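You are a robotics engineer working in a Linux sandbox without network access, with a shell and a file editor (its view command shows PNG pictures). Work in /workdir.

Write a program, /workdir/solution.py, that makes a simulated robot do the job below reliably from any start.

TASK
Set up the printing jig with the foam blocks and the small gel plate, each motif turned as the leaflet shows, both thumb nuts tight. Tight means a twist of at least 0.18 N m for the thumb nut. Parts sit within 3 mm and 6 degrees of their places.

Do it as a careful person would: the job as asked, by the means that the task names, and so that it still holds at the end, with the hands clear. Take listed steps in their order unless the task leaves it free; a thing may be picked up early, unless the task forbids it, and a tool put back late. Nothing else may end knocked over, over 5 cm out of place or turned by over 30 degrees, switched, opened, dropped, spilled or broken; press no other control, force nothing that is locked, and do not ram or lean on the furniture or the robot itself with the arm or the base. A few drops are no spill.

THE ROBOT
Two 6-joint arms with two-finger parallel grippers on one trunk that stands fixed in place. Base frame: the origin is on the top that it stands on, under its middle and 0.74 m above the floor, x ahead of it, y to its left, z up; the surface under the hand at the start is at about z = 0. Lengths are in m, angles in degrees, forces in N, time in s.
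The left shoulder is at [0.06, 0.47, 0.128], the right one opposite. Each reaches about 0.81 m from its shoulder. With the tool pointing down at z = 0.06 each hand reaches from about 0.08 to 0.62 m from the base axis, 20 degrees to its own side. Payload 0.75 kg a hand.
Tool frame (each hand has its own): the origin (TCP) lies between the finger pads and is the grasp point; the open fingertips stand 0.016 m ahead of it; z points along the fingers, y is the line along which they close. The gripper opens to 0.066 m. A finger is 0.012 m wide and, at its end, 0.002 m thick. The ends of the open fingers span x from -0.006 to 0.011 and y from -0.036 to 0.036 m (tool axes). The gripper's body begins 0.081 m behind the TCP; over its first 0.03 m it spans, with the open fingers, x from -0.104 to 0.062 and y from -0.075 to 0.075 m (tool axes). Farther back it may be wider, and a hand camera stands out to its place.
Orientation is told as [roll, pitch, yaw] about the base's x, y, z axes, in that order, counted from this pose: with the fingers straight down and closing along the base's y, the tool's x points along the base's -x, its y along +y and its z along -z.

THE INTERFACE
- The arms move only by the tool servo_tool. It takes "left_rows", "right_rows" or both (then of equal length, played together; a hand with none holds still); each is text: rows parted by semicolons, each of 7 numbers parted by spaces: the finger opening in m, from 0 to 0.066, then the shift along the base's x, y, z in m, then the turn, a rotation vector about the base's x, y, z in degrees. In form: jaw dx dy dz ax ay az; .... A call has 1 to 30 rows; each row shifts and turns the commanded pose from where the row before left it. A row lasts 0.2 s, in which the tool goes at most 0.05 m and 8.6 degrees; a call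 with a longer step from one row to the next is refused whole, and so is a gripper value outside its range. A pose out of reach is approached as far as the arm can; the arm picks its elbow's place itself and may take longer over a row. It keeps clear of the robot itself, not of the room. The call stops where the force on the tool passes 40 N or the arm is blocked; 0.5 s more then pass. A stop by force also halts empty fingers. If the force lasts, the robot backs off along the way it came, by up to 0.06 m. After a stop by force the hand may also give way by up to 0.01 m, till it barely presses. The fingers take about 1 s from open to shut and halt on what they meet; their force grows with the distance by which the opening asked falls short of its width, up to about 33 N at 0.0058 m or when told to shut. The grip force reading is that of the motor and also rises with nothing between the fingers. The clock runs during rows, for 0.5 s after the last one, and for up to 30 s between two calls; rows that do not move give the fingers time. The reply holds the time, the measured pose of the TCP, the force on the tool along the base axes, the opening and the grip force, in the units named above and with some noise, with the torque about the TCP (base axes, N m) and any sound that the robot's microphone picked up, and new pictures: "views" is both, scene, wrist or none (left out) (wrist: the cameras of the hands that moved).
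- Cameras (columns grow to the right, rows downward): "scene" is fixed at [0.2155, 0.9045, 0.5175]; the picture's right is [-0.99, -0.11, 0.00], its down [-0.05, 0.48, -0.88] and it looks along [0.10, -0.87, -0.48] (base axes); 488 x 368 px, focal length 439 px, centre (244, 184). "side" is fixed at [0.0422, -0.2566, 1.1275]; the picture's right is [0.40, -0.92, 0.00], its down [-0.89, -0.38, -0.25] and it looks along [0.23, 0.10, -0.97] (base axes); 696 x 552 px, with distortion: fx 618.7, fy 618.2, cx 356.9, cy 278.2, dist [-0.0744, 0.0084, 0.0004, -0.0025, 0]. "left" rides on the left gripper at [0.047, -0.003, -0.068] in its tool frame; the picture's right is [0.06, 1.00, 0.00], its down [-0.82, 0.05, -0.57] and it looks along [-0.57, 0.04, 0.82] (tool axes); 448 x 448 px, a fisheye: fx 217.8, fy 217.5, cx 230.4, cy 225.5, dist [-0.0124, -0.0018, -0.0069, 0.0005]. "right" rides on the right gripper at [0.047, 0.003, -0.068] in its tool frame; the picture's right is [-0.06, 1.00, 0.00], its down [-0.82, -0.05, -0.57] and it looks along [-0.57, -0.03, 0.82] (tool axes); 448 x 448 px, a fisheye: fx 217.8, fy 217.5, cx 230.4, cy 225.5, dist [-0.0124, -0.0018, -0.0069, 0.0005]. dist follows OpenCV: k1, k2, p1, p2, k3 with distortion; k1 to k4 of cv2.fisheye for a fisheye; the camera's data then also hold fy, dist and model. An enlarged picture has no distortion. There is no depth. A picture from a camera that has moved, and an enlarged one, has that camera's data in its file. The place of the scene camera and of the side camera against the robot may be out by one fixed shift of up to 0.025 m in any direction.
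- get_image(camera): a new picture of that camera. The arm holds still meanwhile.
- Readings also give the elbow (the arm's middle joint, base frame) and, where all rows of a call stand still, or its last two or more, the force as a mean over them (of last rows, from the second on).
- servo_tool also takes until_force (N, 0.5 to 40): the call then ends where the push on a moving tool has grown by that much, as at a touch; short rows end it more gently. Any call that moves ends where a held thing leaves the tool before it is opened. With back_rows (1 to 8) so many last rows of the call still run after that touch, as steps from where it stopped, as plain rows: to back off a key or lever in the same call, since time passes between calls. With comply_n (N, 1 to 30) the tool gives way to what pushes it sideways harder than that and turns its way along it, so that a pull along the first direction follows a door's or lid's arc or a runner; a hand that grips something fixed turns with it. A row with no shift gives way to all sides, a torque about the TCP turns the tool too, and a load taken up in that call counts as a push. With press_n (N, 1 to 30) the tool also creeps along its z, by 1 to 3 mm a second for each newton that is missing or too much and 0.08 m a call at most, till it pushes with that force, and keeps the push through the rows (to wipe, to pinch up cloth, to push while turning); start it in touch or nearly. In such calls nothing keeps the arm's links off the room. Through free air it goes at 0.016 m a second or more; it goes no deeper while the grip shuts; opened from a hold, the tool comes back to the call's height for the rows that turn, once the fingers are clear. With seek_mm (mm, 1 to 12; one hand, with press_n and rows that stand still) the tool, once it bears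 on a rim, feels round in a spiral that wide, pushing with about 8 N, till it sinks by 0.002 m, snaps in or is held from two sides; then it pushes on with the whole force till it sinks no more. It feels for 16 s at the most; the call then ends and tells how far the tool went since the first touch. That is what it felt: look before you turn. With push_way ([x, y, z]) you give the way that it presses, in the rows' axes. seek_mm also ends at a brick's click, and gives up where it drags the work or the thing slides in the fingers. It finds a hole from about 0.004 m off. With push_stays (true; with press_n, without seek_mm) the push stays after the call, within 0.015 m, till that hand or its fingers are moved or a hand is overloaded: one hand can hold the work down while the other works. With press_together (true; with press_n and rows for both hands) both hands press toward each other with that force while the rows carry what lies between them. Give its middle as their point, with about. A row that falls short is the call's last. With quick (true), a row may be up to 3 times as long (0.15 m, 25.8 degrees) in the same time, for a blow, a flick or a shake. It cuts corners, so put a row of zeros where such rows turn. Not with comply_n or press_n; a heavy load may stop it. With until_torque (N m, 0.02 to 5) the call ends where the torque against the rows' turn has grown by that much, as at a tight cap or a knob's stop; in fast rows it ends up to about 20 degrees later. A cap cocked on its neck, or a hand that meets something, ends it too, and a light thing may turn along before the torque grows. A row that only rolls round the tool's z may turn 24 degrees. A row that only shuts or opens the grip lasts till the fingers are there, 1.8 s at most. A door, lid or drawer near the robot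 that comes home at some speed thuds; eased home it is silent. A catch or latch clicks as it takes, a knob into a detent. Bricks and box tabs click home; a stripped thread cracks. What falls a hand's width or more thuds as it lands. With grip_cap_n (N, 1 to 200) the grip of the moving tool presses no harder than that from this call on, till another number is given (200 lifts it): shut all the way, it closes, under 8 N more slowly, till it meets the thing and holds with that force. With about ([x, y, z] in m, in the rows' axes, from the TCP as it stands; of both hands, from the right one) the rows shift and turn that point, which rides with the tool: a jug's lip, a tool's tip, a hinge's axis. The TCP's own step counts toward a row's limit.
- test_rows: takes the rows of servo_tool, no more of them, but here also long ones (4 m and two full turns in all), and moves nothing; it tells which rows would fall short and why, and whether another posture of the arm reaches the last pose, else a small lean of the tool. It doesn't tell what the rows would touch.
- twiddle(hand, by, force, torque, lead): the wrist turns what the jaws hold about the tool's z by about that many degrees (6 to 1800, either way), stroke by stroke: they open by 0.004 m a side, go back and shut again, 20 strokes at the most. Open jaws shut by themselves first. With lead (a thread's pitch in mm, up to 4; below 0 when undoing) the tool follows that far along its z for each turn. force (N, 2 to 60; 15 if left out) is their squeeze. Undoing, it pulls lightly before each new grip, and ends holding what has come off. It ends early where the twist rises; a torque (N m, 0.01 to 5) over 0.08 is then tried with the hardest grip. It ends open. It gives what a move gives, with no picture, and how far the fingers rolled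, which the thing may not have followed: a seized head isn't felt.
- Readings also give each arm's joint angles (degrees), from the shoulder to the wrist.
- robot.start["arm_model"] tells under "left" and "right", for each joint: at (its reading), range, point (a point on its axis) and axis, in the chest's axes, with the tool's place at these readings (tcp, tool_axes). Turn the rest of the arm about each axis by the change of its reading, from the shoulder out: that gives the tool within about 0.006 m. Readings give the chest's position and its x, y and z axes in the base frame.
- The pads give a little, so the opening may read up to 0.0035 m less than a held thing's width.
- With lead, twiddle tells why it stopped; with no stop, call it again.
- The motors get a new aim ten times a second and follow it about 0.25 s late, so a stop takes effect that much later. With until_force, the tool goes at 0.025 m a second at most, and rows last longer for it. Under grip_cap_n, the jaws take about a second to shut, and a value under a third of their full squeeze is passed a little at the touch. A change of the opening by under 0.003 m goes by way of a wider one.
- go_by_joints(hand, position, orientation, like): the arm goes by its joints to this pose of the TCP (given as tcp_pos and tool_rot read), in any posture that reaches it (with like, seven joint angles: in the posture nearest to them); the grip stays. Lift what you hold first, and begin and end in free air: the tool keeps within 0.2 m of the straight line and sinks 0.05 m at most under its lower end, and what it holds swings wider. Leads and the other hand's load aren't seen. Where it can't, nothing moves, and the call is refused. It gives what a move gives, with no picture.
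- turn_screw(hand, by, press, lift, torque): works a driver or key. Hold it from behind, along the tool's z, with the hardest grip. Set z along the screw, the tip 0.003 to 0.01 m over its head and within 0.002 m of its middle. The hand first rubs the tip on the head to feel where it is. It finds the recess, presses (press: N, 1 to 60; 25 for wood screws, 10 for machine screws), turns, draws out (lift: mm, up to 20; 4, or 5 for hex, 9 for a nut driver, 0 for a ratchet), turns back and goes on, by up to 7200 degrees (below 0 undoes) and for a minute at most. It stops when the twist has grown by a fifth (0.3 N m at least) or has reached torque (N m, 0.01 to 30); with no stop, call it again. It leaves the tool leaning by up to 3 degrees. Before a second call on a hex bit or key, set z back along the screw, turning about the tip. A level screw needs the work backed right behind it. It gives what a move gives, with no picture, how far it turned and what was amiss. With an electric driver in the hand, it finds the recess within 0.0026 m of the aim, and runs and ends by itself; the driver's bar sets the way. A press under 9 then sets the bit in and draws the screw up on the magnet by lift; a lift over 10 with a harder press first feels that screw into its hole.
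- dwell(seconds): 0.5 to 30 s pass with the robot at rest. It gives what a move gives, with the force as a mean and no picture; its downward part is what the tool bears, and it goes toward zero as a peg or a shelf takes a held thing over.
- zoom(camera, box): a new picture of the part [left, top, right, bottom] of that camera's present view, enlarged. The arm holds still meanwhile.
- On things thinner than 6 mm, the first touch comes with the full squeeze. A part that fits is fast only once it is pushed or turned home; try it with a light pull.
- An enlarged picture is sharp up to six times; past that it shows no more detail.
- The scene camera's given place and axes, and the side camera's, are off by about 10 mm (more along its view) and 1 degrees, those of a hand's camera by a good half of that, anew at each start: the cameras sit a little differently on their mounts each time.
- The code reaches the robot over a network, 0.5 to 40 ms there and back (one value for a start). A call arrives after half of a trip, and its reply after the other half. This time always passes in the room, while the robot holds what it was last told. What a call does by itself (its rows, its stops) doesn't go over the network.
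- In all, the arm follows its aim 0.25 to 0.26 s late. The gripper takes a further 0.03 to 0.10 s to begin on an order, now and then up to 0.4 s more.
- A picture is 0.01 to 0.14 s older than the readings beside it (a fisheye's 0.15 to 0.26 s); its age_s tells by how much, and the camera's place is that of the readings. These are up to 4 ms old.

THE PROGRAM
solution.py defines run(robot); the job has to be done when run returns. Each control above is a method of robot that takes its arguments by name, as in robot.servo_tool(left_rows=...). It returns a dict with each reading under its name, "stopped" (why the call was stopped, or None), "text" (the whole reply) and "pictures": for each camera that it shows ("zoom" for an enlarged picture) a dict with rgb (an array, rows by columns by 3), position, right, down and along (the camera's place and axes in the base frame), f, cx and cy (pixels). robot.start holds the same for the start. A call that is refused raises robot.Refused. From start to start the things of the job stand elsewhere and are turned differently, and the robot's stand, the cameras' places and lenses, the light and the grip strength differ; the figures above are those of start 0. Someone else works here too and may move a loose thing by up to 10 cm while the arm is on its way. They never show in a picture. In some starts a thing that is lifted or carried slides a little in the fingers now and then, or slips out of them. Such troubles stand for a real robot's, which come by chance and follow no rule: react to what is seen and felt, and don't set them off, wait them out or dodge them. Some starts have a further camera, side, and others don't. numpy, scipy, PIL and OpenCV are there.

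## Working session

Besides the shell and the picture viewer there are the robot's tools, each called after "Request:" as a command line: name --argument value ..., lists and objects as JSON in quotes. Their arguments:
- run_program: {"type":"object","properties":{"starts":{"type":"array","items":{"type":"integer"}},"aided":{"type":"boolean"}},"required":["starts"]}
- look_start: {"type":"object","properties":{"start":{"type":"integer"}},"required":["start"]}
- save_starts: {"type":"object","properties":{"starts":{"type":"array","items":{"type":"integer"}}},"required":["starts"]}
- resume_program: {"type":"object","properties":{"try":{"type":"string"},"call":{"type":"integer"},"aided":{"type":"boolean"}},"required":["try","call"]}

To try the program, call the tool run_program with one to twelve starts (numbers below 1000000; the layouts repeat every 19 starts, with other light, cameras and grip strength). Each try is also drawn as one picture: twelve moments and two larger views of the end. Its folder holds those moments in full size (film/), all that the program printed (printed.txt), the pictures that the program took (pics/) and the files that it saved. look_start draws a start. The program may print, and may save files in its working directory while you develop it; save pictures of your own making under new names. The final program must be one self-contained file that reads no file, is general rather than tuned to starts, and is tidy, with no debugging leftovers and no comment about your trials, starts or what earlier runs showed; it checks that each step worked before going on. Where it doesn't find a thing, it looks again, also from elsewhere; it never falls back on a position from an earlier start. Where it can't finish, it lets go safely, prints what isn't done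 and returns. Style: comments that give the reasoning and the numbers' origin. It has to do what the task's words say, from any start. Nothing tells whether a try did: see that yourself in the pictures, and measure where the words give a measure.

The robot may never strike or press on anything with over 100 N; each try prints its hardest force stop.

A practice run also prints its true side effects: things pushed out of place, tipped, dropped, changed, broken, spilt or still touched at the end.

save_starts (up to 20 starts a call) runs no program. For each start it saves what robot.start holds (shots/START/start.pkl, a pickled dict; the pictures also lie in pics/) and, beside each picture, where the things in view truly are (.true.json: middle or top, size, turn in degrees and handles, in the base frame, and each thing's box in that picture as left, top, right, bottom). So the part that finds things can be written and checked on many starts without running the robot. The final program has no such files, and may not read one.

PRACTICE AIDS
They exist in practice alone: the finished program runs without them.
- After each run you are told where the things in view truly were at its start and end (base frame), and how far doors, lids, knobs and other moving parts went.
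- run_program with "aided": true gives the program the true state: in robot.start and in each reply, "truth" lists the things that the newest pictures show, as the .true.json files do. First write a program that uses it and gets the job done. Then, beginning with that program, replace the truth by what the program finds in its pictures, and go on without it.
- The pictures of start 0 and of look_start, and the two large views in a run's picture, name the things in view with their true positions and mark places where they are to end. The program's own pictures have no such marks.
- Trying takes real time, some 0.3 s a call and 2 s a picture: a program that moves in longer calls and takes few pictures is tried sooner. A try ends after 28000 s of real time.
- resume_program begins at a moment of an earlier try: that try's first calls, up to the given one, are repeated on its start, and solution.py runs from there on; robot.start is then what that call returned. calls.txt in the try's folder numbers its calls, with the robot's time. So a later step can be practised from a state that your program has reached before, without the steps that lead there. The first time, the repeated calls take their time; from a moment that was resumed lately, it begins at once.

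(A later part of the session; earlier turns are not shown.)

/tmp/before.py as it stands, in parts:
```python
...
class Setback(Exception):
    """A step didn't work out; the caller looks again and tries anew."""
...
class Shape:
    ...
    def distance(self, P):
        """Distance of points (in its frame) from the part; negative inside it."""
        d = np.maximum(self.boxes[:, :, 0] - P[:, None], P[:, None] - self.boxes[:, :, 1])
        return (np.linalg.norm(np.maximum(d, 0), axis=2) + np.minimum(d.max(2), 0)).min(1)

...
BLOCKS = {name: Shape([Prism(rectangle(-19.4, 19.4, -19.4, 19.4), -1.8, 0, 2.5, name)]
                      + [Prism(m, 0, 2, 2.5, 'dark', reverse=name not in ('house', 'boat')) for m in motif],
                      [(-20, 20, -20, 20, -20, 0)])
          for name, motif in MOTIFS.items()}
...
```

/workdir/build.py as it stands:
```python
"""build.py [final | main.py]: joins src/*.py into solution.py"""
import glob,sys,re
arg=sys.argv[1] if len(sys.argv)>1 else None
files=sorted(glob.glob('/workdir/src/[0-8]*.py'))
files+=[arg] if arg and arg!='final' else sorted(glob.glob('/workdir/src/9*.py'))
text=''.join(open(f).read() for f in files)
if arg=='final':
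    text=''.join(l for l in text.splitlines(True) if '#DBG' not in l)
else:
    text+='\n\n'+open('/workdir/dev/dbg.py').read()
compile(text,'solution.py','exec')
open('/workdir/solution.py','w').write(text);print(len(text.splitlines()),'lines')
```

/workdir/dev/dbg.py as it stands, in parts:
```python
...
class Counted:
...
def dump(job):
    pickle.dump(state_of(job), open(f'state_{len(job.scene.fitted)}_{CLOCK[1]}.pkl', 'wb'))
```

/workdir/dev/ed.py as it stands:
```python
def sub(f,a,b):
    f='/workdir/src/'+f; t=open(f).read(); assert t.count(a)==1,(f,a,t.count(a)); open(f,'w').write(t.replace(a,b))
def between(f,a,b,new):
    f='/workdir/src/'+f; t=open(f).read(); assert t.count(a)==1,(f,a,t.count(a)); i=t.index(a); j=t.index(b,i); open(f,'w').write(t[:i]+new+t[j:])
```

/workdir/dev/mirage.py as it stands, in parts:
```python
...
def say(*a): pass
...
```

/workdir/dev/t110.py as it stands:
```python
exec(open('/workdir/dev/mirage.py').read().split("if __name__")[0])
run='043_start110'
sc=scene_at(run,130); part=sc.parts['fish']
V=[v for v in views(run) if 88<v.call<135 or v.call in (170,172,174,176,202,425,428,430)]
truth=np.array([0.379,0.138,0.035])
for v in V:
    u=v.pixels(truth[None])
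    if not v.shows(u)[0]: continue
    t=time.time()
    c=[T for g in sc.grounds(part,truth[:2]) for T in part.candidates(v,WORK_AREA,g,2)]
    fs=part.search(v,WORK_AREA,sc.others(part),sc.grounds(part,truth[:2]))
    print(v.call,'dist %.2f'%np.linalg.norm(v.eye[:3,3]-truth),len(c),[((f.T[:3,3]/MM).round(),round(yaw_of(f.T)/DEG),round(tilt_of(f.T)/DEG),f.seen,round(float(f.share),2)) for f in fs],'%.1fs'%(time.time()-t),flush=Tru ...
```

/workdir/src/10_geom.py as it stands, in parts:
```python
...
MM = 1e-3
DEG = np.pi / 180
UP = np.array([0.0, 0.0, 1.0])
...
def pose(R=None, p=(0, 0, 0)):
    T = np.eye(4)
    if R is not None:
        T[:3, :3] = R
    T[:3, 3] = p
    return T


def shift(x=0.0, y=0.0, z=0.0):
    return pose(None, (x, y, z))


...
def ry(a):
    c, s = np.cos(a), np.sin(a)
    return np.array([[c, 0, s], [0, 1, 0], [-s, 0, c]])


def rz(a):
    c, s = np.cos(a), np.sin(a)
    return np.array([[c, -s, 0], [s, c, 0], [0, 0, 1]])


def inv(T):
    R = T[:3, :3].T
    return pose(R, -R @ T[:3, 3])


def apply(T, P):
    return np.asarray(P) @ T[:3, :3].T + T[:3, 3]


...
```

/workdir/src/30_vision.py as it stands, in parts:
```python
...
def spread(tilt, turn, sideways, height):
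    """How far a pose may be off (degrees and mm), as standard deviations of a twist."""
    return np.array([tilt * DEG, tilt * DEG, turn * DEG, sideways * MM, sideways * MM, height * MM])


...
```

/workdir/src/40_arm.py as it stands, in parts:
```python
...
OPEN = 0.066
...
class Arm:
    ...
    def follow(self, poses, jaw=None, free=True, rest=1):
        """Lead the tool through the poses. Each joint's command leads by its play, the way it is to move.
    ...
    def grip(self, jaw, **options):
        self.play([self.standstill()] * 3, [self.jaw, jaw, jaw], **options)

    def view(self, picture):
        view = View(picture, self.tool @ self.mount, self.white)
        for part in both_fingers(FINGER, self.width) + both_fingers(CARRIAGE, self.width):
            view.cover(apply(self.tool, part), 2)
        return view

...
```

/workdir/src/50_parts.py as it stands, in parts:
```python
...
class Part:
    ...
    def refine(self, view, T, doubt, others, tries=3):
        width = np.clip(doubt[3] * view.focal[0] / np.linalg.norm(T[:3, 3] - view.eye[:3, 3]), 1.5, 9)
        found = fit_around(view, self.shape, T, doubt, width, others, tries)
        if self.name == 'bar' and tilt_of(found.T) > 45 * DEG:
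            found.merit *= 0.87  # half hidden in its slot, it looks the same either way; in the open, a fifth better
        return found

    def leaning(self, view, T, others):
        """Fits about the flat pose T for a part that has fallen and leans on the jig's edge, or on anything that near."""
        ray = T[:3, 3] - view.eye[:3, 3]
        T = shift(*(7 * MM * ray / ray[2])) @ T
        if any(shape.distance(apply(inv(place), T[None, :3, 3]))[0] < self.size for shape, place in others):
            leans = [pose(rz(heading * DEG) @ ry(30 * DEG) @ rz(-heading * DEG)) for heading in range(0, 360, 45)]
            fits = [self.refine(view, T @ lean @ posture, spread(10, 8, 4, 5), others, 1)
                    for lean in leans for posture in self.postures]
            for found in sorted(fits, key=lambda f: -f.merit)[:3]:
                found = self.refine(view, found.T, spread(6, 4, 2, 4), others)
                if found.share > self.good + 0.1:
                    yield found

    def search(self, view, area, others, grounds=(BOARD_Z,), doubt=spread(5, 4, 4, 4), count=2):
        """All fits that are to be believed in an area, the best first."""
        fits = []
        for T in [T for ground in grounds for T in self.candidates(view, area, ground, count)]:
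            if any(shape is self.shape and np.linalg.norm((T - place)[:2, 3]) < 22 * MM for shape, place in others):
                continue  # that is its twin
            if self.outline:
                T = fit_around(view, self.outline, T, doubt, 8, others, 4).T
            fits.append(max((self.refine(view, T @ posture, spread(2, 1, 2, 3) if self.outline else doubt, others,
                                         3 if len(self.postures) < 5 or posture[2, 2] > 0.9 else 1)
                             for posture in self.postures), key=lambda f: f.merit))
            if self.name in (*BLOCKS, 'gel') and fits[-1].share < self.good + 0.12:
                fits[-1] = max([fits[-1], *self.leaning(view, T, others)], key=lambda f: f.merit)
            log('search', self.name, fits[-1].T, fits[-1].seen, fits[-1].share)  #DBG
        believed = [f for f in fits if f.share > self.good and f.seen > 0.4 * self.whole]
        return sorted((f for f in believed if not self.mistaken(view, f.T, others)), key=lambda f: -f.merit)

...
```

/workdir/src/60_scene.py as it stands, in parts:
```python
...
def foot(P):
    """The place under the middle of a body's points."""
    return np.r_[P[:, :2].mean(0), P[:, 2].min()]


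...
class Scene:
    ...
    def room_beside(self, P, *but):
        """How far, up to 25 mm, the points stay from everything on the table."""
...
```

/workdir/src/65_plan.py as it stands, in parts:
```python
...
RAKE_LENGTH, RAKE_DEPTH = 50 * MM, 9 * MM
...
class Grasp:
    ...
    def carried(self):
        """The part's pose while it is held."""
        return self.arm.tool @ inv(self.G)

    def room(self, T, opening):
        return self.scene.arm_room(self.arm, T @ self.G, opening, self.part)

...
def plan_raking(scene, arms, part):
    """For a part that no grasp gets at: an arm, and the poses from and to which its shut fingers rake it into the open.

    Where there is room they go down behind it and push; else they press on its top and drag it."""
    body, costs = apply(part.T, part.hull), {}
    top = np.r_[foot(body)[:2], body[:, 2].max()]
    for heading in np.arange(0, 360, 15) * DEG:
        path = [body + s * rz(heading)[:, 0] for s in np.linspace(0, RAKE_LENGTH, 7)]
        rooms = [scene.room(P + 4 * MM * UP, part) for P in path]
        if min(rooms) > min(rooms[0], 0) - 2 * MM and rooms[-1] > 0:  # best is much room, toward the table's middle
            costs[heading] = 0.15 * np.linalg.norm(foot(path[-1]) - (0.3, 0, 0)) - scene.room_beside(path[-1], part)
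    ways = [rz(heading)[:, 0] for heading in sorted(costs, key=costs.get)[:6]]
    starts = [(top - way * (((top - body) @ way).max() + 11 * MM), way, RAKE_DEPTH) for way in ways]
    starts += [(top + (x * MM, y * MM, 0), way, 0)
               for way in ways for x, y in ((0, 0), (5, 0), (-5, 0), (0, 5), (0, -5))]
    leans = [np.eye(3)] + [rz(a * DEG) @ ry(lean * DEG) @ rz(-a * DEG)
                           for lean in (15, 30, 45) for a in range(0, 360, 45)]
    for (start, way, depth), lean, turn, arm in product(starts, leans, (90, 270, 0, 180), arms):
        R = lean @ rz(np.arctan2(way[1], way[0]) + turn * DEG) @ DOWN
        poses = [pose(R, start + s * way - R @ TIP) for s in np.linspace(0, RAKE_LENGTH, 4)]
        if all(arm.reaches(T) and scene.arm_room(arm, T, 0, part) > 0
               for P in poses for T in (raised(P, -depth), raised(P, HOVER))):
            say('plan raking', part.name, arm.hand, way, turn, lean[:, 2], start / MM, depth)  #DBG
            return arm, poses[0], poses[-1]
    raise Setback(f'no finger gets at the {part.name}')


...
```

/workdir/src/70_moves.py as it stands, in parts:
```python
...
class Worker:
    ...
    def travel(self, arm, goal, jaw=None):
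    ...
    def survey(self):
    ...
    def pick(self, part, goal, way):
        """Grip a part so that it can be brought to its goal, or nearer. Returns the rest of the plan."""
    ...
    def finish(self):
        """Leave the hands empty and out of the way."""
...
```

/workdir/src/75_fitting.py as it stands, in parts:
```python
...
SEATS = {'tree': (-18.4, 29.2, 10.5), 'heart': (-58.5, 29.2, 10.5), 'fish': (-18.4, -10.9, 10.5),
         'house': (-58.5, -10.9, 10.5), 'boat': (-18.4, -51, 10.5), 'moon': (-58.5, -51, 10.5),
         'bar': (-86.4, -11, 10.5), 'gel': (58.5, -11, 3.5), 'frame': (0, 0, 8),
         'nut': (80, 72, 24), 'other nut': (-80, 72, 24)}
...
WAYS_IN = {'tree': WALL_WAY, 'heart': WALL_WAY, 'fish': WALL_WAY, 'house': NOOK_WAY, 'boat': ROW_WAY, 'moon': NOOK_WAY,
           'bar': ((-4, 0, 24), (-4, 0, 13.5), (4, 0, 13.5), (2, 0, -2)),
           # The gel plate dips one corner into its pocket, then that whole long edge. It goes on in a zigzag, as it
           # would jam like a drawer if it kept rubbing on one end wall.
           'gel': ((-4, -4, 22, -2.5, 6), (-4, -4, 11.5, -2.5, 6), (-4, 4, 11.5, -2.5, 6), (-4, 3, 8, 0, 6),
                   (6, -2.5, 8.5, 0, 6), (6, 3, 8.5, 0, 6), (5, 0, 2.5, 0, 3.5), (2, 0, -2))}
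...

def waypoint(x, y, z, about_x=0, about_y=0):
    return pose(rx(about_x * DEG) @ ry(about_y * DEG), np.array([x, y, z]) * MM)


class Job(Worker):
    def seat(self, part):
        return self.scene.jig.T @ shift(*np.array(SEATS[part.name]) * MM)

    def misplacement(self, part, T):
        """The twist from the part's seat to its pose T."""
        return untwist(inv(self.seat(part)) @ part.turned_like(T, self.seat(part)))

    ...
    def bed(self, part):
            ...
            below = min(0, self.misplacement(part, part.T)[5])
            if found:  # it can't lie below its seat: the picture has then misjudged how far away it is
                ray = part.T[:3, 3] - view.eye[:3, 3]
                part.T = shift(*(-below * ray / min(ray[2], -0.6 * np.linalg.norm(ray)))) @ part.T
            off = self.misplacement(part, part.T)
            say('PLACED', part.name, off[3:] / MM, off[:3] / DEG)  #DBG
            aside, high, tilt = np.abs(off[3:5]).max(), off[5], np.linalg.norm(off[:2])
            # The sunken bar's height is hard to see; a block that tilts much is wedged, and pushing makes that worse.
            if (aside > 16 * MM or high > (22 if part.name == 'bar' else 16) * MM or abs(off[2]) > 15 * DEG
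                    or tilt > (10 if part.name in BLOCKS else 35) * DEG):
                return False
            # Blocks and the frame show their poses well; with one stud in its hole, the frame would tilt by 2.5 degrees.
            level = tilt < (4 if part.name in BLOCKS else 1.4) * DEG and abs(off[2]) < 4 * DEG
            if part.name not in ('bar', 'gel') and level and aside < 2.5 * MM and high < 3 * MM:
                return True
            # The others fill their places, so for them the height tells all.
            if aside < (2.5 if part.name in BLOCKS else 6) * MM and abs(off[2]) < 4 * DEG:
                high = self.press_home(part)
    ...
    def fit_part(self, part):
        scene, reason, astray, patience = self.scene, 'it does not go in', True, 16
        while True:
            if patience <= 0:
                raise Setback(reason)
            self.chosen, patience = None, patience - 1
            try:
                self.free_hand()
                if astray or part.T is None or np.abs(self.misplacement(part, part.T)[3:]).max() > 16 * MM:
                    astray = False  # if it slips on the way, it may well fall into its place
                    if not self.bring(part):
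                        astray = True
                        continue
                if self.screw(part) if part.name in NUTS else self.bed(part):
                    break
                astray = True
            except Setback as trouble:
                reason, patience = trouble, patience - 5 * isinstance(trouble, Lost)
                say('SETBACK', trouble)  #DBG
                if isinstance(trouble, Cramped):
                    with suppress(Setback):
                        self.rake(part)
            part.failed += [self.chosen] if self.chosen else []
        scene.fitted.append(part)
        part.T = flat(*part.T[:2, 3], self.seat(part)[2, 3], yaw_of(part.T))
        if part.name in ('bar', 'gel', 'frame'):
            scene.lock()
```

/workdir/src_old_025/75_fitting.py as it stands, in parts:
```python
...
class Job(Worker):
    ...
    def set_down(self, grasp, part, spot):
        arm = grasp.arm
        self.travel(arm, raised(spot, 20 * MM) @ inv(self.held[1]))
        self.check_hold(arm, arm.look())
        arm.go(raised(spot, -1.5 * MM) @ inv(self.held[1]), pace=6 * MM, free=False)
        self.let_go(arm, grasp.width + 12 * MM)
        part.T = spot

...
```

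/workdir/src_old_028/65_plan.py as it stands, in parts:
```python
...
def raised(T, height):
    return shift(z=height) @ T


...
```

```bash
cd /workdir; cat src/40_arm.py | sed -n 60,228p; cat dev/dbg.py | head -70; cat dev/main_res.py
```

```text
def way_between(A, B, long_way=False):
    """The way from one tool pose to another, as a function of its share. The TCP goes straight, and the
    tool turns about the vertical, so that a thing that is level in the hand at both ends stays level."""
    _, _, z, w = Rotation.from_matrix(B[:3, :3] @ A[:3, :3].T).as_quat()
    turn = wrap(2 * np.arctan2(z, w))
    if long_way:
        turn -= np.copysign(2 * np.pi, turn)
    lean = np.r_[rotvec(rz(-turn) @ B[:3, :3] @ A[:3, :3].T), 0, 0, 0]

    def at(s):
        return pose(rz(s * turn) @ twist(s * lean)[:3, :3] @ A[:3, :3], A[:3, 3] + s * (B[:3, 3] - A[:3, 3]))
    return at, np.linalg.norm(B[:3, 3] - A[:3, 3]), np.hypot(turn, np.linalg.norm(lean))


def told_eye(picture):
    """The camera's pose as the readings have it; this dates the arm's pose to the picture."""
    axes = np.array([picture['right'], picture['down'], picture['along']]).T
    return pose(Rotation.from_matrix(axes).as_matrix(), picture['position'])


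class Arm:
    """One arm with its camera. Poses are true ones: the joints' and the camera's errors are taken out."""

    def __init__(self, robot, hand):
        self.robot, self.hand = robot, hand
        self.offsets, self.mount, self.white = np.zeros(6), MOUNT[hand], np.ones(3)
        self.note(robot.start)
        self.told_mount = inv(self.tool) @ told_eye(robot.start['pictures'][hand])
        # Rows are steps of a commanded pose that is never told; it is estimated, and corrected after each free move.
        self.command, self.unsure = self.standstill(), True
        self.jaw = float(np.clip(self.width, 0, OPEN))
        self.roll_torques = [0.09] * 3  # readings while turning nuts, begun with the wrist's usual friction

    def note(self, reply):
        R = Rotation.from_euler('xyz', reply[self.hand + '_tool_rot'], degrees=True).as_matrix() @ DOWN
        self.q = joints_at(self.hand, pose(R, reply[self.hand + '_tcp_pos']))
        self.width = reply[self.hand + '_grip_width']
        self.roll_torque = -R[:, 2] @ reply[self.hand + '_moment']  # with which the hand twists what it holds
        return reply

    @property
    def tool(self):
        return tool_at(self.hand, self.q + self.offsets)

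    def reaches(self, T):
        q = joints_at(self.hand, T) - self.offsets
        return bool((q > LOWEST + SPARE).all() and (q < HIGHEST - SPARE).all())

    def over(self, T, height):
        """The pose that far over T, or as near to that as the arm reaches."""
        return next((P for P in (raised(T, h) for h in np.linspace(height, 0, 9)) if self.reaches(P)), T)

    def way(self, A, B, pace=30 * MM):
        """Poses, one a row, that ease from A to B within the joints' ranges; None if there are none."""
        for long_way in (False, True):
            at, length, angle = way_between(A, B, long_way)
            # A row may turn 8.6 degrees; the eased middle is a quarter faster than the mean.
            rows = int(np.ceil(1.25 * max(length / pace, angle / (7.8 * DEG))))
            speed = np.minimum(np.minimum(np.arange(1, rows + 1), np.arange(rows, 0, -1)), max(1, rows // 5))
            poses = [at(s) for s in np.cumsum(speed) / max(speed.sum(), 1)] or [B]
            q = np.array([joints_at(self.hand, T) - self.offsets for T in [A] + poses])
            low, high = np.minimum(LOWEST, q[0] - DEG), np.maximum(HIGHEST, q[0] + DEG)
            if (q > low).all() and (q < high).all() and np.abs(np.diff(q, axis=0)).max() < 30 * DEG:
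                return poses
        return None

    def vantages(self, point, distance, roll, lean, tilt):
        """Poses in reach whose camera has the point in the clear part of its picture, that far beyond the TCP.

        The tool is rolled, leans sideways, and tilts outward by as near to tilt as it can (all in degrees)."""
        outward = np.arctan2(*(point - SHOULDER[self.hand])[1::-1])
        for angle in sorted(range(-40, 70, 5), key=lambda a: abs(a - tilt)):
            R = rz(outward) @ ry(-angle * DEG) @ rx(lean * DEG) @ DOWN @ rz(roll * DEG)
            T = pose(R, point - R @ (0.015, 0, distance))
            if self.reaches(T) and joints_at(self.hand, T)[2] > 40 * DEG:
                yield T

    def play(self, commands, jaws, **options):
        """Send commanded poses and finger openings as rows."""
        rows = []
        for T, jaw in zip(commands, jaws):
            step = np.r_[T[:3, 3] - self.command[:3, 3], rotvec(T[:3, :3] @ self.command[:3, :3].T) / DEG]
            parts = int(max(np.linalg.norm(step[:3]) / 0.049, np.linalg.norm(step[3:]) / 8.5)) + 1
            rows += [' '.join(f'{v:.5f}' for v in np.r_[jaw, step / parts])] * parts
            self.command, self.jaw = T, jaw
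        for first in range(0, len(rows), 30):
            text = '; '.join(rows[first:first + 30])
            reply = self.note(self.robot.servo_tool(**{self.hand + '_rows': text}, **options))
            log('rows', self.hand, len(rows), self.command, self.tool, self.width, reply['stopped'])  #DBG
            [say('HEARD', line) for line in reply['text'].splitlines() if 'sound' in line or 'hear' in line]  #DBG
            trouble = reply['stopped'] or 'out of reach' in reply['text'] and f'the {self.hand} arm fell short'
            if trouble:
                say('STOPPED', trouble)  #DBG
                self.command, self.unsure = self.standstill(), True  # the robot has moved the command by itself
                raise Setback(trouble)

    def standstill(self):
        """The command in the middle of each joint's play: under it the arm neither creeps nor pushes."""
        self.side = np.zeros(6)
        return tool_at(self.hand, self.q - sag_and_play(self.hand, self.q)[0])

    def follow(self, poses, jaw=None, free=True, rest=1):
        """Lead the tool through the poses. Each joint's command leads by its play, the way it is to move.

        free says that the hand touches nothing at the end, so what it misses by is an error of the command."""
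        commands, q = [], self.q
        for T in poses:
            before, q = q, joints_at(self.hand, T) - self.offsets
            self.side = np.clip(self.side + (q - before) / (0.1 * DEG), -1, 1)
            sag, play = sag_and_play(self.hand, q)
            commands.append(tool_at(self.hand, q - sag + play * self.side))
        commands += commands[-1:] * rest
        self.play(commands, [self.jaw if jaw is None else jaw] * len(commands))
        if free:
            # Most of a miss is the arm's tremor of about 0.8 mm, which passes; so only a part is taken as error.
            gain = 0.9 if self.unsure else 0.4
            self.command = tool_at(self.hand, joints_at(self.hand, self.command) + gain * (self.q - q))
            self.unsure = False

    def go(self, *stops, pace=30 * MM, **options):
        """Go straight from stop to stop."""
        poses = []
        for A, B in zip((self.tool,) + stops, stops):
            way = self.way(A, B, pace)
            if way is None:
                raise Setback(f'the {self.hand} arm has no way to {np.round(B[:3, 3], 3)}')
            poses += way
        self.follow(poses, **options)

    def settle(self, T, within, point):
        """Close in till a point that rides with the tool is that close to its place at T. Returns the last aim.

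        The joints with the least play do most of it; those with much would stick and then jump."""
        place = apply(T, point)
        for _ in range(3):
            q, here = self.q + self.offsets, apply(self.tool, point)
            if np.linalg.norm(place - here) < within:
                break
            say('  settle', (here - place) / MM)  #DBG
            levers = np.array([apply(tool_at(self.hand, q + 1e-5 * e), point) - here for e in np.eye(6)]) / 1e-5
            reluctance = np.diag(0.05 + 0.25 * sag_and_play(self.hand, q)[1] / DEG) ** 2
            T = tool_at(self.hand, q + np.linalg.solve(levers @ levers.T + reluctance, levers @ (place - here)))
            self.follow([T])
        return T

    def grip(self, jaw, **options):
        self.play([self.standstill()] * 3, [self.jaw, jaw, jaw], **options)

    def view(self, picture):
        view = View(picture, self.tool @ self.mount, self.white)
        for part in both_fingers(FINGER, self.width) + both_fingers(CARRIAGE, self.width):
            view.cover(apply(self.tool, part), 2)
        return view

    def look(self):
        picture = self.picture = self.robot.get_image(camera=self.hand)['pictures'][self.hand]
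        q0 = self.q  #DBG
        self.q = joints_at(self.hand, told_eye(picture) @ inv(self.told_mount))
        log('drift', untwist(inv(tool_at(self.hand, q0)) @ tool_at(self.hand, self.q)))  #DBG
        log('picture', self.hand, picture, self.q, self.width, self.offsets, self.mount, self.white)  #DBG
        return self.view(picture)

    def find_mount(self, picture):
        """Find where the camera sits on the hand, from where the fingers show in its picture."""
        view = View(picture, np.eye(4), self.white)
        found = fit_around(view, Fingers(self.width), inv(MOUNT[self.hand]), spread(1, 1, 6, 6), 8, tries=16)
        self.mount = inv(found.T)
        return found.share
import pickle, traceback
LOG = []


def log(kind, *items):
    def pack(x):
        if isinstance(x, dict) and 'rgb' in x:
            return dict(x, rgb=cv2.imencode('.png', x['rgb'])[1])
        return x.copy() if isinstance(x, np.ndarray) else x
    with open('log.pkl', 'ab') as f:
        pickle.dump((kind, CLOCK[0], CLOCK[1]) + tuple(pack(x) for x in items), f)


def say(*items):
    with open('say.txt', 'a') as f, np.printoptions(suppress=True, precision=2, linewidth=200):
        print(f'[{CLOCK[1]} {CLOCK[0]:.0f}s p{CLOCK[2]}]', *[f'{x:.2f}' if isinstance(x, float) else x for x in items], file=f)


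CLOCK = [0, 0, 0]


class Counted:
    def __init__(self, robot):
        self.robot, self.start, self.Refused = robot, robot.start, robot.Refused

    def __getattr__(self, name):
        def call(**kw):
            r = getattr(self.robot, name)(**kw)
            CLOCK[0], CLOCK[1], CLOCK[2] = r.get('clock', CLOCK[0]), CLOCK[1] + 1, CLOCK[2] + (name in ('get_image', 'zoom'))
            if r.get('truth'):
                log('truth', r['truth'])
            return r
        return call


def state_of(job):
    keep = ('offsets', 'mount', 'white', 'told_mount', 'command', 'side', 'unsure', 'jaw', 'q', 'width')
    return dict(clock=list(CLOCK), arms=[{k: getattr(a, k) for k in keep} for a in job.arms], board=job.scene.board,
                parts={n: p.T for n, p in job.scene.parts.items()}, fitted=[p.name for p in job.scene.fitted],
                busy=[a.hand for a in job.busy])


def restore(robot, path):
    S = pickle.load(open(path, 'rb'))
    job = Job.__new__(Job)
    job.robot, job.scene, job.held, job.arms, job.source, job.chosen = robot, Scene(), None, [], None, None
    for hand, d in zip(('left', 'right'), S['arms']):
        a = Arm.__new__(Arm)
        a.robot, a.hand, a.roll_torques = robot, hand, [0.09] * 3
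        a.__dict__.update(d)
        job.arms.append(a)
    job.busy = [a for a in job.arms if a.hand in S['busy']]
    job.scene.set_board(S['board'])
    for n, T in S['parts'].items():
        job.scene.parts[n].T = T
    job.scene.fitted = [job.scene.parts[n] for n in S['fitted']]
    if 'bar' in S['fitted']:
        all_fitted = job.scene.fitted
        job.scene.fitted = [p for p in all_fitted if p.name not in NUTS]
        for p in job.scene.fitted:
            p.T = np.eye(4)
        job.scene.lock()
        job.scene.fitted = all_fitted
    CLOCK[:] = S['clock']
    return job


def dump(job):
    pickle.dump(state_of(job), open(f'state_{len(job.scene.fitted)}_{CLOCK[1]}.pkl', 'wb'))


def run(robot):
    job = restore(Counted(robot), '@STATE@')
    try:
        for name in SEATS:
            if job.scene.parts[name] not in job.scene.fitted:
                job.fit_part(job.scene.parts[name])
                dump(job)
        job.use(None)
        say('END')
    except Exception:
        say(traceback.format_exc())
        print(traceback.format_exc()[-300:])
```

```bash
cd /workdir; cat > /tmp/e2.py <<'E'
exec(open('/workdir/dev/ed.py').read())
between('50_parts.py','    def leaning(self, view, T, others):','    def search(self, view, area,','''    def leaning(self, view, T, others):
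        """Fits about the flat pose T for a part that has fallen and leans on the jig's edge or on another part.

        With so many poses tried, only a good fit from close by is to be believed."""
        ray = T[:3, 3] - view.eye[:3, 3]
        T = shift(*(7 * MM * ray / ray[2])) @ T
        propped = any(shape.distance(apply(inv(place), T[None, :3, 3]))[0] < self.size for shape, place in others)
        if not propped or np.linalg.norm(ray) > 0.24:
            return []
        leans = [pose(rz(heading * DEG) @ ry(30 * DEG) @ rz(-heading * DEG)) for heading in range(0, 360, 45)]
        fits = sorted((self.refine(view, T @ lean @ posture, spread(10, 8, 4, 5), others, 1)
                       for lean in leans for posture in self.postures), key=lambda f: -f.merit)
        fits = [self.refine(view, f.T, spread(6, 4, 2, 4), others) for f in fits[:3]]
        return [f for f in fits if f.share > self.good + 0.12]

''')
sub('50_parts.py',"max([fits[-1], *self.leaning(view, T, others)], key","max(fits[-1:] + self.leaning(view, T, others), key")
between('65_plan.py','    body, costs = apply(part.T, part.hull), {}','    starts = [(top - way','''    body, costs, bumps = apply(part.T, part.hull), {}, {}
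    top = np.r_[foot(body)[:2], body[:, 2].max()]
    for heading in np.arange(0, 360, 15) * DEG:
        path = [body + s * rz(heading)[:, 0] for s in np.linspace(0, RAKE_LENGTH, 7)]
        rooms = [scene.room(P + 4 * MM * UP, part) for P in path]
        bumps[heading] = -np.mean(rooms)
        if min(rooms) > min(rooms[0], 0) - 2 * MM and rooms[-1] > 0:  # best is much room, toward the table's middle
            costs[heading] = 0.15 * np.linalg.norm(foot(path[-1]) - (0.3, 0, 0)) - scene.room_beside(path[-1], part)
    # If no way is free, it is shifted where it bumps least; it will then lie otherwise.
    ways = [rz(heading)[:, 0] for heading in sorted(costs, key=costs.get)[:6] or sorted(bumps, key=bumps.get)[:3]]
''')
sub('75_fitting.py','''def waypoint(x, y, z''','''def nudge_range(part):
    """From how far a part is pushed to its seat, and not gripped anew. The gel plate slides in from the whole
    ridge between the pockets (28 mm), where the blocks leave the fingers no room to grip it."""
    return (32 if part.name == 'gel' else 16) * MM


def waypoint(x, y, z''')
sub('75_fitting.py','''            if (aside > 16 * MM or high > (22 if part.name == 'bar' else 16) * MM or abs(off[2]) > 15 * DEG
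                    or tilt > (10 if part.name in BLOCKS else 35) * DEG):''','''            if (aside > nudge_range(part) or high > (22 if part.name == 'bar' else 16) * MM or abs(off[2]) > 15 * DEG
                    or tilt > (10 if part.name in BLOCKS else 35) * DEG):''')
sub('75_fitting.py',"np.abs(self.misplacement(part, part.T)[3:]).max() > 16 * MM:","np.abs(self.misplacement(part, part.T)[3:]).max() > nudge_range(part):")
E
python3 /tmp/e2.py; sed -n '/def leaning/,/def mistaken/p' src/50_parts.py; cat > dev/main_drop.py <<'E'


class Clumsy(Job):
    """Practice only: lets each part fall once near the end of its way, to exercise the recovery."""
    def bring(self, part):
        R = self.__dict__.setdefault('R', np.random.RandomState(int(1e5 * abs(self.scene.jig.T[0, 3])) % 100000))
        done = self.__dict__.setdefault('done', set())
        if part.name in done or R.rand() > (0.9 if part.name in ('gel', 'bar', 'frame') else 0.45):
            done.add(part.name)
            return Job.bring(self, part)
        way = [waypoint(x, y, 0, *lean) for x, y, _, *lean in WAYS_IN.get(part.name, ())]
        target, final = self.pick(part, self.seat(part), way)
        if not final:
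            self.set_down(target)
            return False
        done.add(part.name)
        arm, grasp = self.held.arm, self.held
        stops_seen = []
        go = arm.go
        def short(*stops, pace=30 * MM, **options):
            poses = []
            for A, B in zip((arm.tool,) + stops, stops):
                poses += arm.way(A, B, pace / 4)
            d = np.array([np.linalg.norm(((P @ inv(grasp.G)) - self.seat(part))[:2, 3]) for P in poses])
            cut = np.argmax(d < max(d.min() + MM, R.uniform(0.012, 0.13)))
            arm.follow(poses[:cut + 1][::-4][::-1], rest=0)
        arm.go = short
        try:
            self.travel(arm, raised(target, 26 * MM) @ grasp.G)
        finally:
            del arm.go
        say('DROPPING', part.name, self.misplacement(part, grasp.carried())[3:] / MM)
        arm.grip(min(OPEN, grasp.width + 5 * MM))
        arm.go(raised(arm.tool, 20 * MM))
        raise Setback('dropped on purpose')


def run(robot):
    job = Clumsy(Counted(robot))
    try:
        job.survey()
        for name in SEATS:
            dump(job)
            job.fit_part(job.scene.parts[name])
    except Exception as trouble:
        say(traceback.format_exc())
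        missing = [name for name in SEATS if job.scene.parts[name] not in job.scene.fitted]
        print(f'Not done: {", ".join(missing)}. Stopped at the {missing[0]}: {trouble}.')
    try:
        job.finish()
    except (Setback, robot.Refused) as trouble:
        print(f'The hands could not be parked: {trouble}.')
    say('END')
E
python3 build.py dev/main_drop.py; OMP_NUM_THREADS=1 python3 dev/t110.py | cut -c1-120 | head -12
```

```text
    def leaning(self, view, T, others):
        """Fits about the flat pose T for a part that has fallen and leans on the jig's edge or on another part.

        With so many poses tried, only a good fit from close by is to be believed."""
        ray = T[:3, 3] - view.eye[:3, 3]
        T = shift(*(7 * MM * ray / ray[2])) @ T
        propped = any(shape.distance(apply(inv(place), T[None, :3, 3]))[0] < self.size for shape, place in others)
        if not propped or np.linalg.norm(ray) > 0.24:
            return []
        leans = [pose(rz(heading * DEG) @ ry(30 * DEG) @ rz(-heading * DEG)) for heading in range(0, 360, 45)]
        fits = sorted((self.refine(view, T @ lean @ posture, spread(10, 8, 4, 5), others, 1)
                       for lean in leans for posture in self.postures), key=lambda f: -f.merit)
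        fits = [self.refine(view, f.T, spread(6, 4, 2, 4), others) for f in fits[:3]]
        return [f for f in fits if f.share > self.good + 0.12]

    def search(self, view, area, others, grounds=(BOARD_Z,), doubt=spread(5, 4, 4, 4), count=2):
        """All fits that are to be believed in an area, the best first."""
        fits = []
        for T in [T for ground in grounds for T in self.candidates(view, area, ground, count)]:
            if any(shape is self.shape and np.linalg.norm((T - place)[:2, 3]) < 22 * MM for shape, place in others):
                continue  # that is its twin
            if self.outline:
                T = fit_around(view, self.outline, T, doubt, 8, others, 4).T
            fits.append(max((self.refine(view, T @ posture, spread(2, 1, 2, 3) if self.outline else doubt, others,
                                         3 if len(self.postures) < 5 or posture[2, 2] > 0.9 else 1)
                             for posture in self.postures), key=lambda f: f.merit))
            if self.name in (*BLOCKS, 'gel') and fits[-1].share < self.good + 0.12:
                fits[-1] = max(fits[-1:] + self.leaning(view, T, others), key=lambda f: f.merit)
            log('search', self.name, fits[-1].T, fits[-1].seen, fits[-1].share)  #DBG
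        believed = [f for f in fits if f.share > self.good and f.seen > 0.4 * self.whole]
        return sorted((f for f in believed if not self.mistaken(view, f.T, others)), key=lambda f: -f.merit)

    def mistaken(self, view, T, others):
2145 lines
90 dist 0.20 5 [(array([379., 140.,  32.]), -25, 40, 102, 0.81)] 3.4s
92 dist 0.20 5 [(array([378., 140.,  33.]), -24, 40, 102, 0.83)] 3.1s
95 dist 0.21 3 [(array([379., 141.,  31.]), -24, 39, 102, 0.78)] 2.5s
97 dist 0.19 4 [(array([378., 138.,  35.]), -25, 40, 102, 0.8)] 3.1s
99 dist 0.22 6 [] 2.6s
103 dist 0.29 0 [] 0.3s
105 dist 0.29 6 [(array([384., 144.,  43.]), -25, 21, 102, 0.77), (array([387., 160.,  58.]), -29, 15, 102, 0.68)] 1.2s
107 dist 0.36 6 [] 1.7s
117 dist 0.47 0 [] 0.4s
126 dist 0.20 5 [(array([377., 139.,  33.]), -24, 41, 102, 0.82)] 3.5s
128 dist 0.21 6 [(array([380., 140.,  34.]), -25, 42, 102, 0.87)] 3.7s
130 dist 0.11 5 [(array([379., 139.,  34.]), -25, 41, 102, 0.83)] 4.3s
```

Request:
run_program --starts '[20,21,22,23,24,25,26,27]'

```text
start 20: the program ran to its end; ended at 1170 s after 629 calls; force stops 0; side effects: none; picture: runs/044_start20/film.png
truly, at the start (base frame, m): printing jig middle [0.314, 0.002, 0.025], turned -90.0 degrees; pink heart block middle [0.232, 0.377, 0.017], turned 7.0 degrees; green tree block middle [0.436, 0.361, 0.017], turned -131.0 degrees; yellow house block middle [0.397, 0.277, 0.017], turned -166.0 degrees; blue fish block middle [0.161, 0.12, 0.017], turned -59.0 degrees; purple moon block middle [0.391, 0.198, 0.017], turned -91.0 degrees; orange boat block middle [0.304, 0.16, 0.017], turned 177.0 degrees; black lock bar middle [0.157, 0.273, 0.016], turned 50.0 degrees; small gel plate middle [0.266, 0.508, 0.015],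 turned -161.0 degrees; red paper frame middle [0.289, -0.318, 0.025], turned 171.0 degrees; thumb nut middle [0.173, -0.162, 0.014], turned 127.0 degrees; thumb nut middle [0.285, -0.506, 0.008], turned 9.0 degrees; white work board middle [0.423, 0.002, 0.007], turned -90.0 degrees; leaflet middle [0.572, 0.002, 0.139], turned -90.0 degrees
truly, at the end (base frame, m): printing jig middle [0.314, 0.002, 0.025], turned -90.0 degrees; pink heart block middle [0.343, 0.06, 0.029], turned -90.0 degrees; green tree block middle [0.343, 0.02, 0.029], turned -90.0 degrees; yellow house block middle [0.303, 0.06, 0.029], turned -90.0 degrees; blue fish block middle [0.303, 0.02, 0.029], turned -90.0 degrees; purple moon block middle [0.263, 0.06, 0.029], turned -90.0 degrees; orange boat block middle [0.263, 0.02, 0.029], turned -90.0 degrees; black lock bar middle [0.303, 0.088, 0.028], turned -90.0 degrees; small gel plate middle [0.303, -0.057, 0.029], turned -90.0 degrees; red paper frame middle [0.313, 0.001, 0.041], turned -90.0 degrees; thumb nut middle [0.386, -0.078, 0.044], turned 107.0 degrees; thumb nut middle [0.385, 0.082, 0.044], turned 101.0 degrees; folded teal t-shirt middle [0.242, 0.736, 0.03], turned -89.0 degrees; folded teal t-shirt middle [0.248, 0.742, 0.01], turned -91.0 degrees; pink t-shirt middle [0.459, 0.752, 0.033]

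start 21: the program ran to its end; ended at 576 s after 289 calls; force stops 0; side effects: none; picture: runs/044_start21/film.png
truly, at the start (base frame, m): printing jig middle [0.346, -0.046, 0.025], turned -175.0 degrees; pink heart block middle [0.239, 0.282, 0.017], turned 115.0 degrees; green tree block middle [0.389, 0.333, 0.017], turned -148.0 degrees; yellow house block middle [0.511, 0.365, 0.017], turned 170.0 degrees; blue fish block middle [0.286, 0.167, 0.017], turned 151.0 degrees; purple moon block middle [0.319, 0.327, 0.017], turned -40.0 degrees; orange boat block middle [0.2, 0.171, 0.017], turned -106.0 degrees; black lock bar middle [0.41, 0.4, 0.016], turned -73.0 degrees; small gel plate middle [0.329, 0.48, 0.015], turned -86.0 degrees; red paper frame middle [0.318, -0.272, 0.023], turned 6.0 degrees; thumb nut middle [0.243, -0.415, 0.014], turned 119.0 degrees; thumb nut middle [0.511, -0.509, 0.008], turned 131.0 degrees; white work board middle [0.473, 0.002, 0.007], turned -90.0 degrees; leaflet middle [0.622, 0.002, 0.139], turned -90.0 degrees
truly, at the end (base frame, m): printing jig middle [0.346, -0.046, 0.025], turned -175.0 degrees; pink heart block middle [0.407, -0.071, 0.029], turned -174.0 degrees; green tree block middle [0.367, -0.074, 0.029], turned -175.0 degrees; yellow house block middle [0.412, -0.014, 0.038], turned 174.0 degrees; blue fish block middle [0.365, -0.034, 0.029], turned -175.0 degrees; purple moon block middle [0.319, 0.327, 0.017], turned -40.0 degrees; orange boat block middle [0.199, 0.171, 0.016], turned -106.0 degrees; black lock bar middle [0.41, 0.4, 0.016], turned -73.0 degrees; small gel plate middle [0.329, 0.48, 0.015], turned -86.0 degrees; red paper frame middle [0.318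, -0.272, 0.023], turned 6.0 degrees; thumb nut middle [0.243, -0.415, 0.014], turned 119.0 degrees; thumb nut middle [0.511, -0.509, 0.008], turned 131.0 degrees; folded teal t-shirt middle [0.292, 0.736, 0.03], turned -89.0 degrees; folded teal t-shirt middle [0.298, 0.741, 0.01], turned -91.0 degrees; pink t-shirt middle [0.509, 0.752, 0.033]
Not done: house, boat, moon, bar, gel, frame, nut, other nut. Stopped at the house: the house is not to be found.

start 22: the program ran to its end; ended at 1439 s after 840 calls; force stops 0; side effects: none; picture: runs/044_start22/film.png
truly, at the start (base frame, m): printing jig middle [0.379, -0.059, 0.025], turned -13.0 degrees; pink heart block middle [0.244, 0.132, 0.017], turned 87.0 degrees; green tree block middle [0.441, 0.14, 0.017], turned -76.0 degrees; yellow house block middle [0.504, 0.318, 0.017], turned -114.0 degrees; blue fish block middle [0.278, 0.303, 0.017], turned 138.0 degrees; purple moon block middle [0.316, 0.222, 0.017], turned 106.0 degrees; orange boat block middle [0.31, 0.146, 0.017], turned -158.0 degrees; black lock bar middle [0.377, 0.472, 0.01], turned 41.0 degrees; small gel plate middle [0.395, 0.343, 0.017], turned -113.0 degrees; red paper frame middle [0.384, -0.31, 0.027], turned -90.0 degrees; thumb nut middle [0.552, -0.289, 0.014], turned -5.0 degrees; thumb nut middle [0.308, -0.522, 0.008], turned 179.0 degrees; white work board middle [0.473, -0.048, 0.007], turned -90.0 degrees; leaflet middle [0.622, -0.048, 0.139], turned -90.0 degrees
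truly, at the end (base frame, m): printing jig middle [0.382, -0.056, 0.025], turned -13.0 degrees; pink heart block middle [0.332, -0.014, 0.029], turned -13.0 degrees; green tree block middle [0.371, -0.023, 0.029], turned -13.0 degrees; yellow house block middle [0.323, -0.053, 0.029], turned -13.0 degrees; blue fish block middle [0.362, -0.061, 0.029], turned -13.0 degrees; purple moon block middle [0.314, -0.092, 0.029], turned -13.0 degrees; orange boat block middle [0.353, -0.101, 0.029], turned -13.0 degrees; black lock bar middle [0.296, -0.046, 0.028], turned -13.0 degrees; small gel plate middle [0.436, -0.08, 0.029], turned -13.0 degrees; red paper frame middle [0.383, -0.057, 0.041], turned -13.0 degrees; thumb nut middle [0.476, -0.004, 0.044], turned 70.0 degrees; thumb nut middle [0.321, 0.033, 0.044], turned 0.0 degrees; folded teal t-shirt middle [0.292, 0.686, 0.03], turned -89.0 degrees; folded teal t-shirt middle [0.298, 0.691, 0.01], turned -91.0 degrees; pink t-shirt middle [0.509, 0.702, 0.033]

start 23: the program ran to its end; ended at 760 s after 364 calls; force stops 0; side effects: none; picture: runs/044_start23/film.png
truly, at the start (base frame, m): printing jig middle [0.234, -0.045, 0.025], turned 80.0 degrees; pink heart block middle [0.077, 0.088, 0.011], turned -120.0 degrees; green tree block middle [0.291, 0.19, 0.017], turned 72.0 degrees; yellow house block middle [0.486, 0.285, 0.017], turned 136.0 degrees; blue fish block middle [0.387, -0.147, 0.017], turned -162.0 degrees; purple moon block middle [0.248, 0.256, 0.017], turned -83.0 degrees; orange boat block middle [0.478, 0.039, 0.017], turned 16.0 degrees; black lock bar middle [0.375, 0.381, 0.016], turned 58.0 degrees; small gel plate middle [0.383, 0.29, 0.017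], turned -87.0 degrees; red paper frame middle [0.288, -0.319, 0.027], turned -87.0 degrees; thumb nut middle [0.448, -0.468, 0.014], turned -40.0 degrees; thumb nut middle [0.505, -0.43, 0.014], turned -14.0 degrees; white work board middle [0.473, -0.048, 0.007], turned -90.0 degrees; leaflet middle [0.622, -0.048, 0.139], turned -90.0 degrees
truly, at the end (base frame, m): printing jig middle [0.234, -0.045, 0.025], turned 80.0 degrees; pink heart block middle [0.195, -0.096, 0.029], turned 80.0 degrees; green tree block middle [0.202, -0.057, 0.029], turned 80.0 degrees; yellow house block middle [0.235, -0.104, 0.029], turned 79.0 degrees; blue fish block middle [0.241, -0.065, 0.029], turned 80.0 degrees; purple moon block middle [0.248, 0.256, 0.017], turned -83.0 degrees; orange boat block middle [0.396, 0.016, 0.017], turned 79.0 degrees; black lock bar middle [0.375, 0.381, 0.016], turned 58.0 degrees; small gel plate middle [0.383, 0.29, 0.017], turned -87.0 degrees; red paper frame middle [0.288, -0.318, 0.027], turned -88.0 degrees; thumb nut middle [0.448, -0.468, 0.014], turned -40.0 degrees; thumb nut middle [0.505, -0.43, 0.014], turned -14.0 degrees; folded teal t-shirt middle [0.292, 0.686, 0.03], turned -89.0 degrees; folded teal t-shirt middle [0.298, 0.691, 0.01], turned -91.0 degrees; pink t-shirt middle [0.509, 0.702, 0.033]
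Not done: boat, moon, bar, gel, frame, nut, other nut. Stopped at the boat: the boat is not to be found.

start 24: the program ran to its end; ended at 545 s after 278 calls; force stops 0; side effects: none; picture: runs/044_start24/film.png
truly, at the start (base frame, m): printing jig middle [0.364, -0.048, 0.025], turned -90.0 degrees; pink heart block middle [0.355, 0.484, 0.011], turned 107.0 degrees; green tree block middle [0.222, 0.059, 0.017], turned -144.0 degrees; yellow house block middle [0.275, 0.244, 0.017], turned 175.0 degrees; blue fish block middle [0.496, 0.216, 0.017], turned 160.0 degrees; purple moon block middle [0.419, 0.174, 0.017], turned 143.0 degrees; orange boat block middle [0.51, 0.315, 0.017], turned -128.0 degrees; black lock bar middle [0.383, 0.367, 0.016], turned -93.0 degrees; small gel plate middle [0.383, 0.29, 0.017], turned -87.0 degrees; red paper frame middle [0.249, -0.307, 0.023], turned 109.0 degrees; thumb nut middle [0.492, -0.269, 0.014], turned -56.0 degrees; thumb nut middle [0.359, -0.501, 0.014], turned 159.0 degrees; white work board middle [0.473, -0.048, 0.007], turned -90.0 degrees; leaflet middle [0.622, -0.048, 0.139], turned -90.0 degrees
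truly, at the end (base frame, m): printing jig middle [0.364, -0.048, 0.025], turned -90.0 degrees; pink heart block middle [0.394, 0.01, 0.029], turned -90.0 degrees; green tree block middle [0.394, -0.03, 0.029], turned -90.0 degrees; yellow house block middle [0.275, 0.244, 0.017], turned 175.0 degrees; blue fish block middle [0.315, 0.012, 0.029], turned -97.0 degrees; purple moon block middle [0.419, 0.174, 0.017], turned 143.0 degrees; orange boat block middle [0.51, 0.315, 0.017], turned -128.0 degrees; black lock bar middle [0.383, 0.367, 0.016], turned -93.0 degrees; small gel plate middle [0.383, 0.29, 0.017], turned -87.0 degrees; red paper frame middle [0.249, -0.307, 0.023], turned 109.0 degrees; thumb nut middle [0.492, -0.269, 0.014], turned -56.0 degrees; thumb nut middle [0.359, -0.501, 0.014], turned 160.0 degrees; folded teal t-shirt middle [0.292, 0.686, 0.03], turned -89.0 degrees; folded teal t-shirt middle [0.298, 0.691, 0.01], turned -91.0 degrees; pink t-shirt middle [0.509, 0.702, 0.033]
Not done: fish, house, boat, moon, bar, gel, frame, nut, other nut. Stopped at the fish: the fish is not to be found.

start 25: the program ran to its end; ended at 925 s after 373 calls; force stops 0; side effects: none; picture: runs/044_start25/film.png
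truly, at the start (base frame, m): printing jig middle [0.364, -0.048, 0.025], turned -90.0 degrees; pink heart block middle [0.42, 0.462, 0.011], turned -64.0 degrees; green tree block middle [0.321, 0.276, 0.017], turned 178.0 degrees; yellow house block middle [0.241, 0.274, 0.017], turned 31.0 degrees; blue fish block middle [0.218, 0.029, 0.017], turned 28.0 degrees; purple moon block middle [0.223, 0.185, 0.017], turned -115.0 degrees; orange boat block middle [0.365, 0.199, 0.017], turned -72.0 degrees; black lock bar middle [0.275, 0.379, 0.016], turned -111.0 degrees; small gel plate middle [0.514, 0.307, 0.017], turned -72.0 degrees; red paper frame middle [0.384, -0.31, 0.027], turned -90.0 degrees; thumb nut middle [0.515, -0.468, 0.014], turned 144.0 degrees; thumb nut middle [0.276, -0.449, 0.014], turned -122.0 degrees; white work board middle [0.473, -0.048, 0.007], turned -90.0 degrees; leaflet middle [0.622, -0.048, 0.139], turned -90.0 degrees
truly, at the end (base frame, m): printing jig middle [0.364, -0.048, 0.025], turned -90.0 degrees; pink heart block middle [0.394, 0.01, 0.029], turned -90.0 degrees; green tree block middle [0.394, -0.03, 0.029], turned -90.0 degrees; yellow house block middle [0.354, 0.01, 0.029], turned -90.0 degrees; blue fish block middle [0.354, -0.03, 0.029], turned -90.0 degrees; purple moon block middle [0.313, 0.011, 0.029], turned -90.0 degrees; orange boat block middle [0.314, -0.03, 0.029], turned -90.0 degrees; black lock bar middle [0.334, -0.007, 0.048], turned 172.0 degrees; small gel plate middle [0.514, 0.307, 0.017], turned -71.0 degrees; red paper frame middle [0.384, -0.31, 0.027], turned -90.0 degrees; thumb nut middle [0.515, -0.468, 0.014], turned 144.0 degrees; thumb nut middle [0.276, -0.449, 0.014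], turned -122.0 degrees; folded teal t-shirt middle [0.292, 0.686, 0.03], turned -89.0 degrees; folded teal t-shirt middle [0.298, 0.691, 0.01], turned -91.0 degrees; pink t-shirt middle [0.509, 0.702, 0.033]
Not done: bar, gel, frame, nut, other nut. Stopped at the bar: the left arm has no clear way to [ 0.327 -0.003  0.104].

start 26: the program ran to its end; ended at 1206 s after 639 calls; force stops 0; side effects: none; picture: runs/044_start26/film.png
truly, at the start (base frame, m): printing jig middle [0.336, -0.048, 0.025], turned -78.0 degrees; pink heart block middle [0.254, 0.275, 0.017], turned 14.0 degrees; green tree block middle [0.418, 0.127, 0.017], turned -82.0 degrees; yellow house block middle [0.474, 0.479, 0.011], turned 80.0 degrees; blue fish block middle [0.32, 0.31, 0.017], turned -52.0 degrees; purple moon block middle [0.204, 0.14, 0.017], turned -146.0 degrees; orange boat block middle [0.508, 0.205, 0.017], turned -141.0 degrees; black lock bar middle [0.321, 0.219, 0.016], turned 87.0 degrees; small gel plate middle [0.504, 0.354, 0.017], turned -165.0 degrees; red paper frame middle [0.353, -0.326, 0.023], turned -170.0 degrees; thumb nut middle [0.501, -0.549, 0.008], turned -26.0 degrees; thumb nut middle [0.516, -0.458, 0.014], turned -28.0 degrees; white work board middle [0.473, -0.048, 0.007], turned -90.0 degrees; leaflet middle [0.622, -0.048, 0.139], turned -90.0 degrees
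truly, at the end (base frame, m): printing jig middle [0.336, -0.049, 0.025], turned -78.0 degrees; pink heart block middle [0.352, 0.014, 0.029], turned -78.0 degrees; green tree block middle [0.361, -0.024, 0.029], turned -78.0 degrees; yellow house block middle [0.314, 0.006, 0.029], turned -78.0 degrees; blue fish block middle [0.322, -0.033, 0.029], turned -78.0 degrees; purple moon block middle [0.273, -0.001, 0.029], turned -78.0 degrees; orange boat block middle [0.283, -0.039, 0.029], turned -78.0 degrees; black lock bar middle [0.308, 0.035, 0.028], turned -78.0 degrees; small gel plate middle [0.337, -0.108, 0.029], turned -78.0 degrees; red paper frame middle [0.336, -0.049, 0.041], turned -79.0 degrees; thumb nut middle [0.389, 0.045, 0.044], turned 52.0 degrees; thumb nut middle [0.423, -0.112, 0.044], turned 145.0 degrees; folded teal t-shirt middle [0.292, 0.686, 0.03], turned -89.0 degrees; folded teal t-shirt middle [0.298, 0.691, 0.01], turned -91.0 degrees; pink t-shirt middle [0.509, 0.702, 0.033]

start 27: the program ran to its end; ended at 1623 s after 788 calls; force stops 0; side effects: none; picture: runs/044_start27/film.png
truly, at the start (base frame, m): printing jig middle [0.288, -0.058, 0.025], turned 98.0 degrees; pink heart block middle [0.511, 0.289, 0.017], turned 113.0 degrees; green tree block middle [0.207, 0.227, 0.017], turned 97.0 degrees; yellow house block middle [0.413, 0.194, 0.017], turned -143.0 degrees; blue fish block middle [0.321, 0.217, 0.017], turned -93.0 degrees; purple moon block middle [0.242, 0.291, 0.017], turned 173.0 degrees; orange boat block middle [0.442, -0.104, 0.017], turned -6.0 degrees; black lock bar middle [0.268, 0.423, 0.015], turned 115.0 degrees; small gel plate middle [0.457, 0.367,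 0.017], turned 78.0 degrees; red paper frame middle [0.384, -0.31, 0.027], turned -90.0 degrees; thumb nut middle [0.249, -0.276, 0.014], turned -26.0 degrees; thumb nut middle [0.448, -0.451, 0.014], turned -22.0 degrees; white work board middle [0.473, -0.048, 0.007], turned -90.0 degrees; leaflet middle [0.622, -0.048, 0.139], turned -90.0 degrees
truly, at the end (base frame, m): printing jig middle [0.289, -0.059, 0.025], turned 98.0 degrees; pink heart block middle [0.267, -0.12, 0.029], turned 98.0 degrees; green tree block middle [0.262, -0.081, 0.029], turned 98.0 degrees; yellow house block middle [0.307, -0.115, 0.029], turned 98.0 degrees; blue fish block middle [0.301, -0.076, 0.029], turned 98.0 degrees; purple moon block middle [0.347, -0.109, 0.029], turned 98.0 degrees; orange boat block middle [0.341, -0.07, 0.029], turned 98.0 degrees; black lock bar middle [0.312, -0.142, 0.028], turned 98.0 degrees; small gel plate middle [0.291, 0.0, 0.029], turned 98.0 degrees; red paper frame middle [0.288, -0.059, 0.041], turned 98.0 degrees; thumb nut middle [0.228, -0.148, 0.044], turned 163.0 degrees; thumb nut middle [0.206, 0.011, 0.044], turned 103.0 degrees; folded teal t-shirt middle [0.292, 0.686, 0.03], turned -89.0 degrees; folded teal t-shirt middle [0.298, 0.692, 0.01], turned -91.0 degrees; pink t-shirt middle [0.509, 0.702, 0.033]
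```

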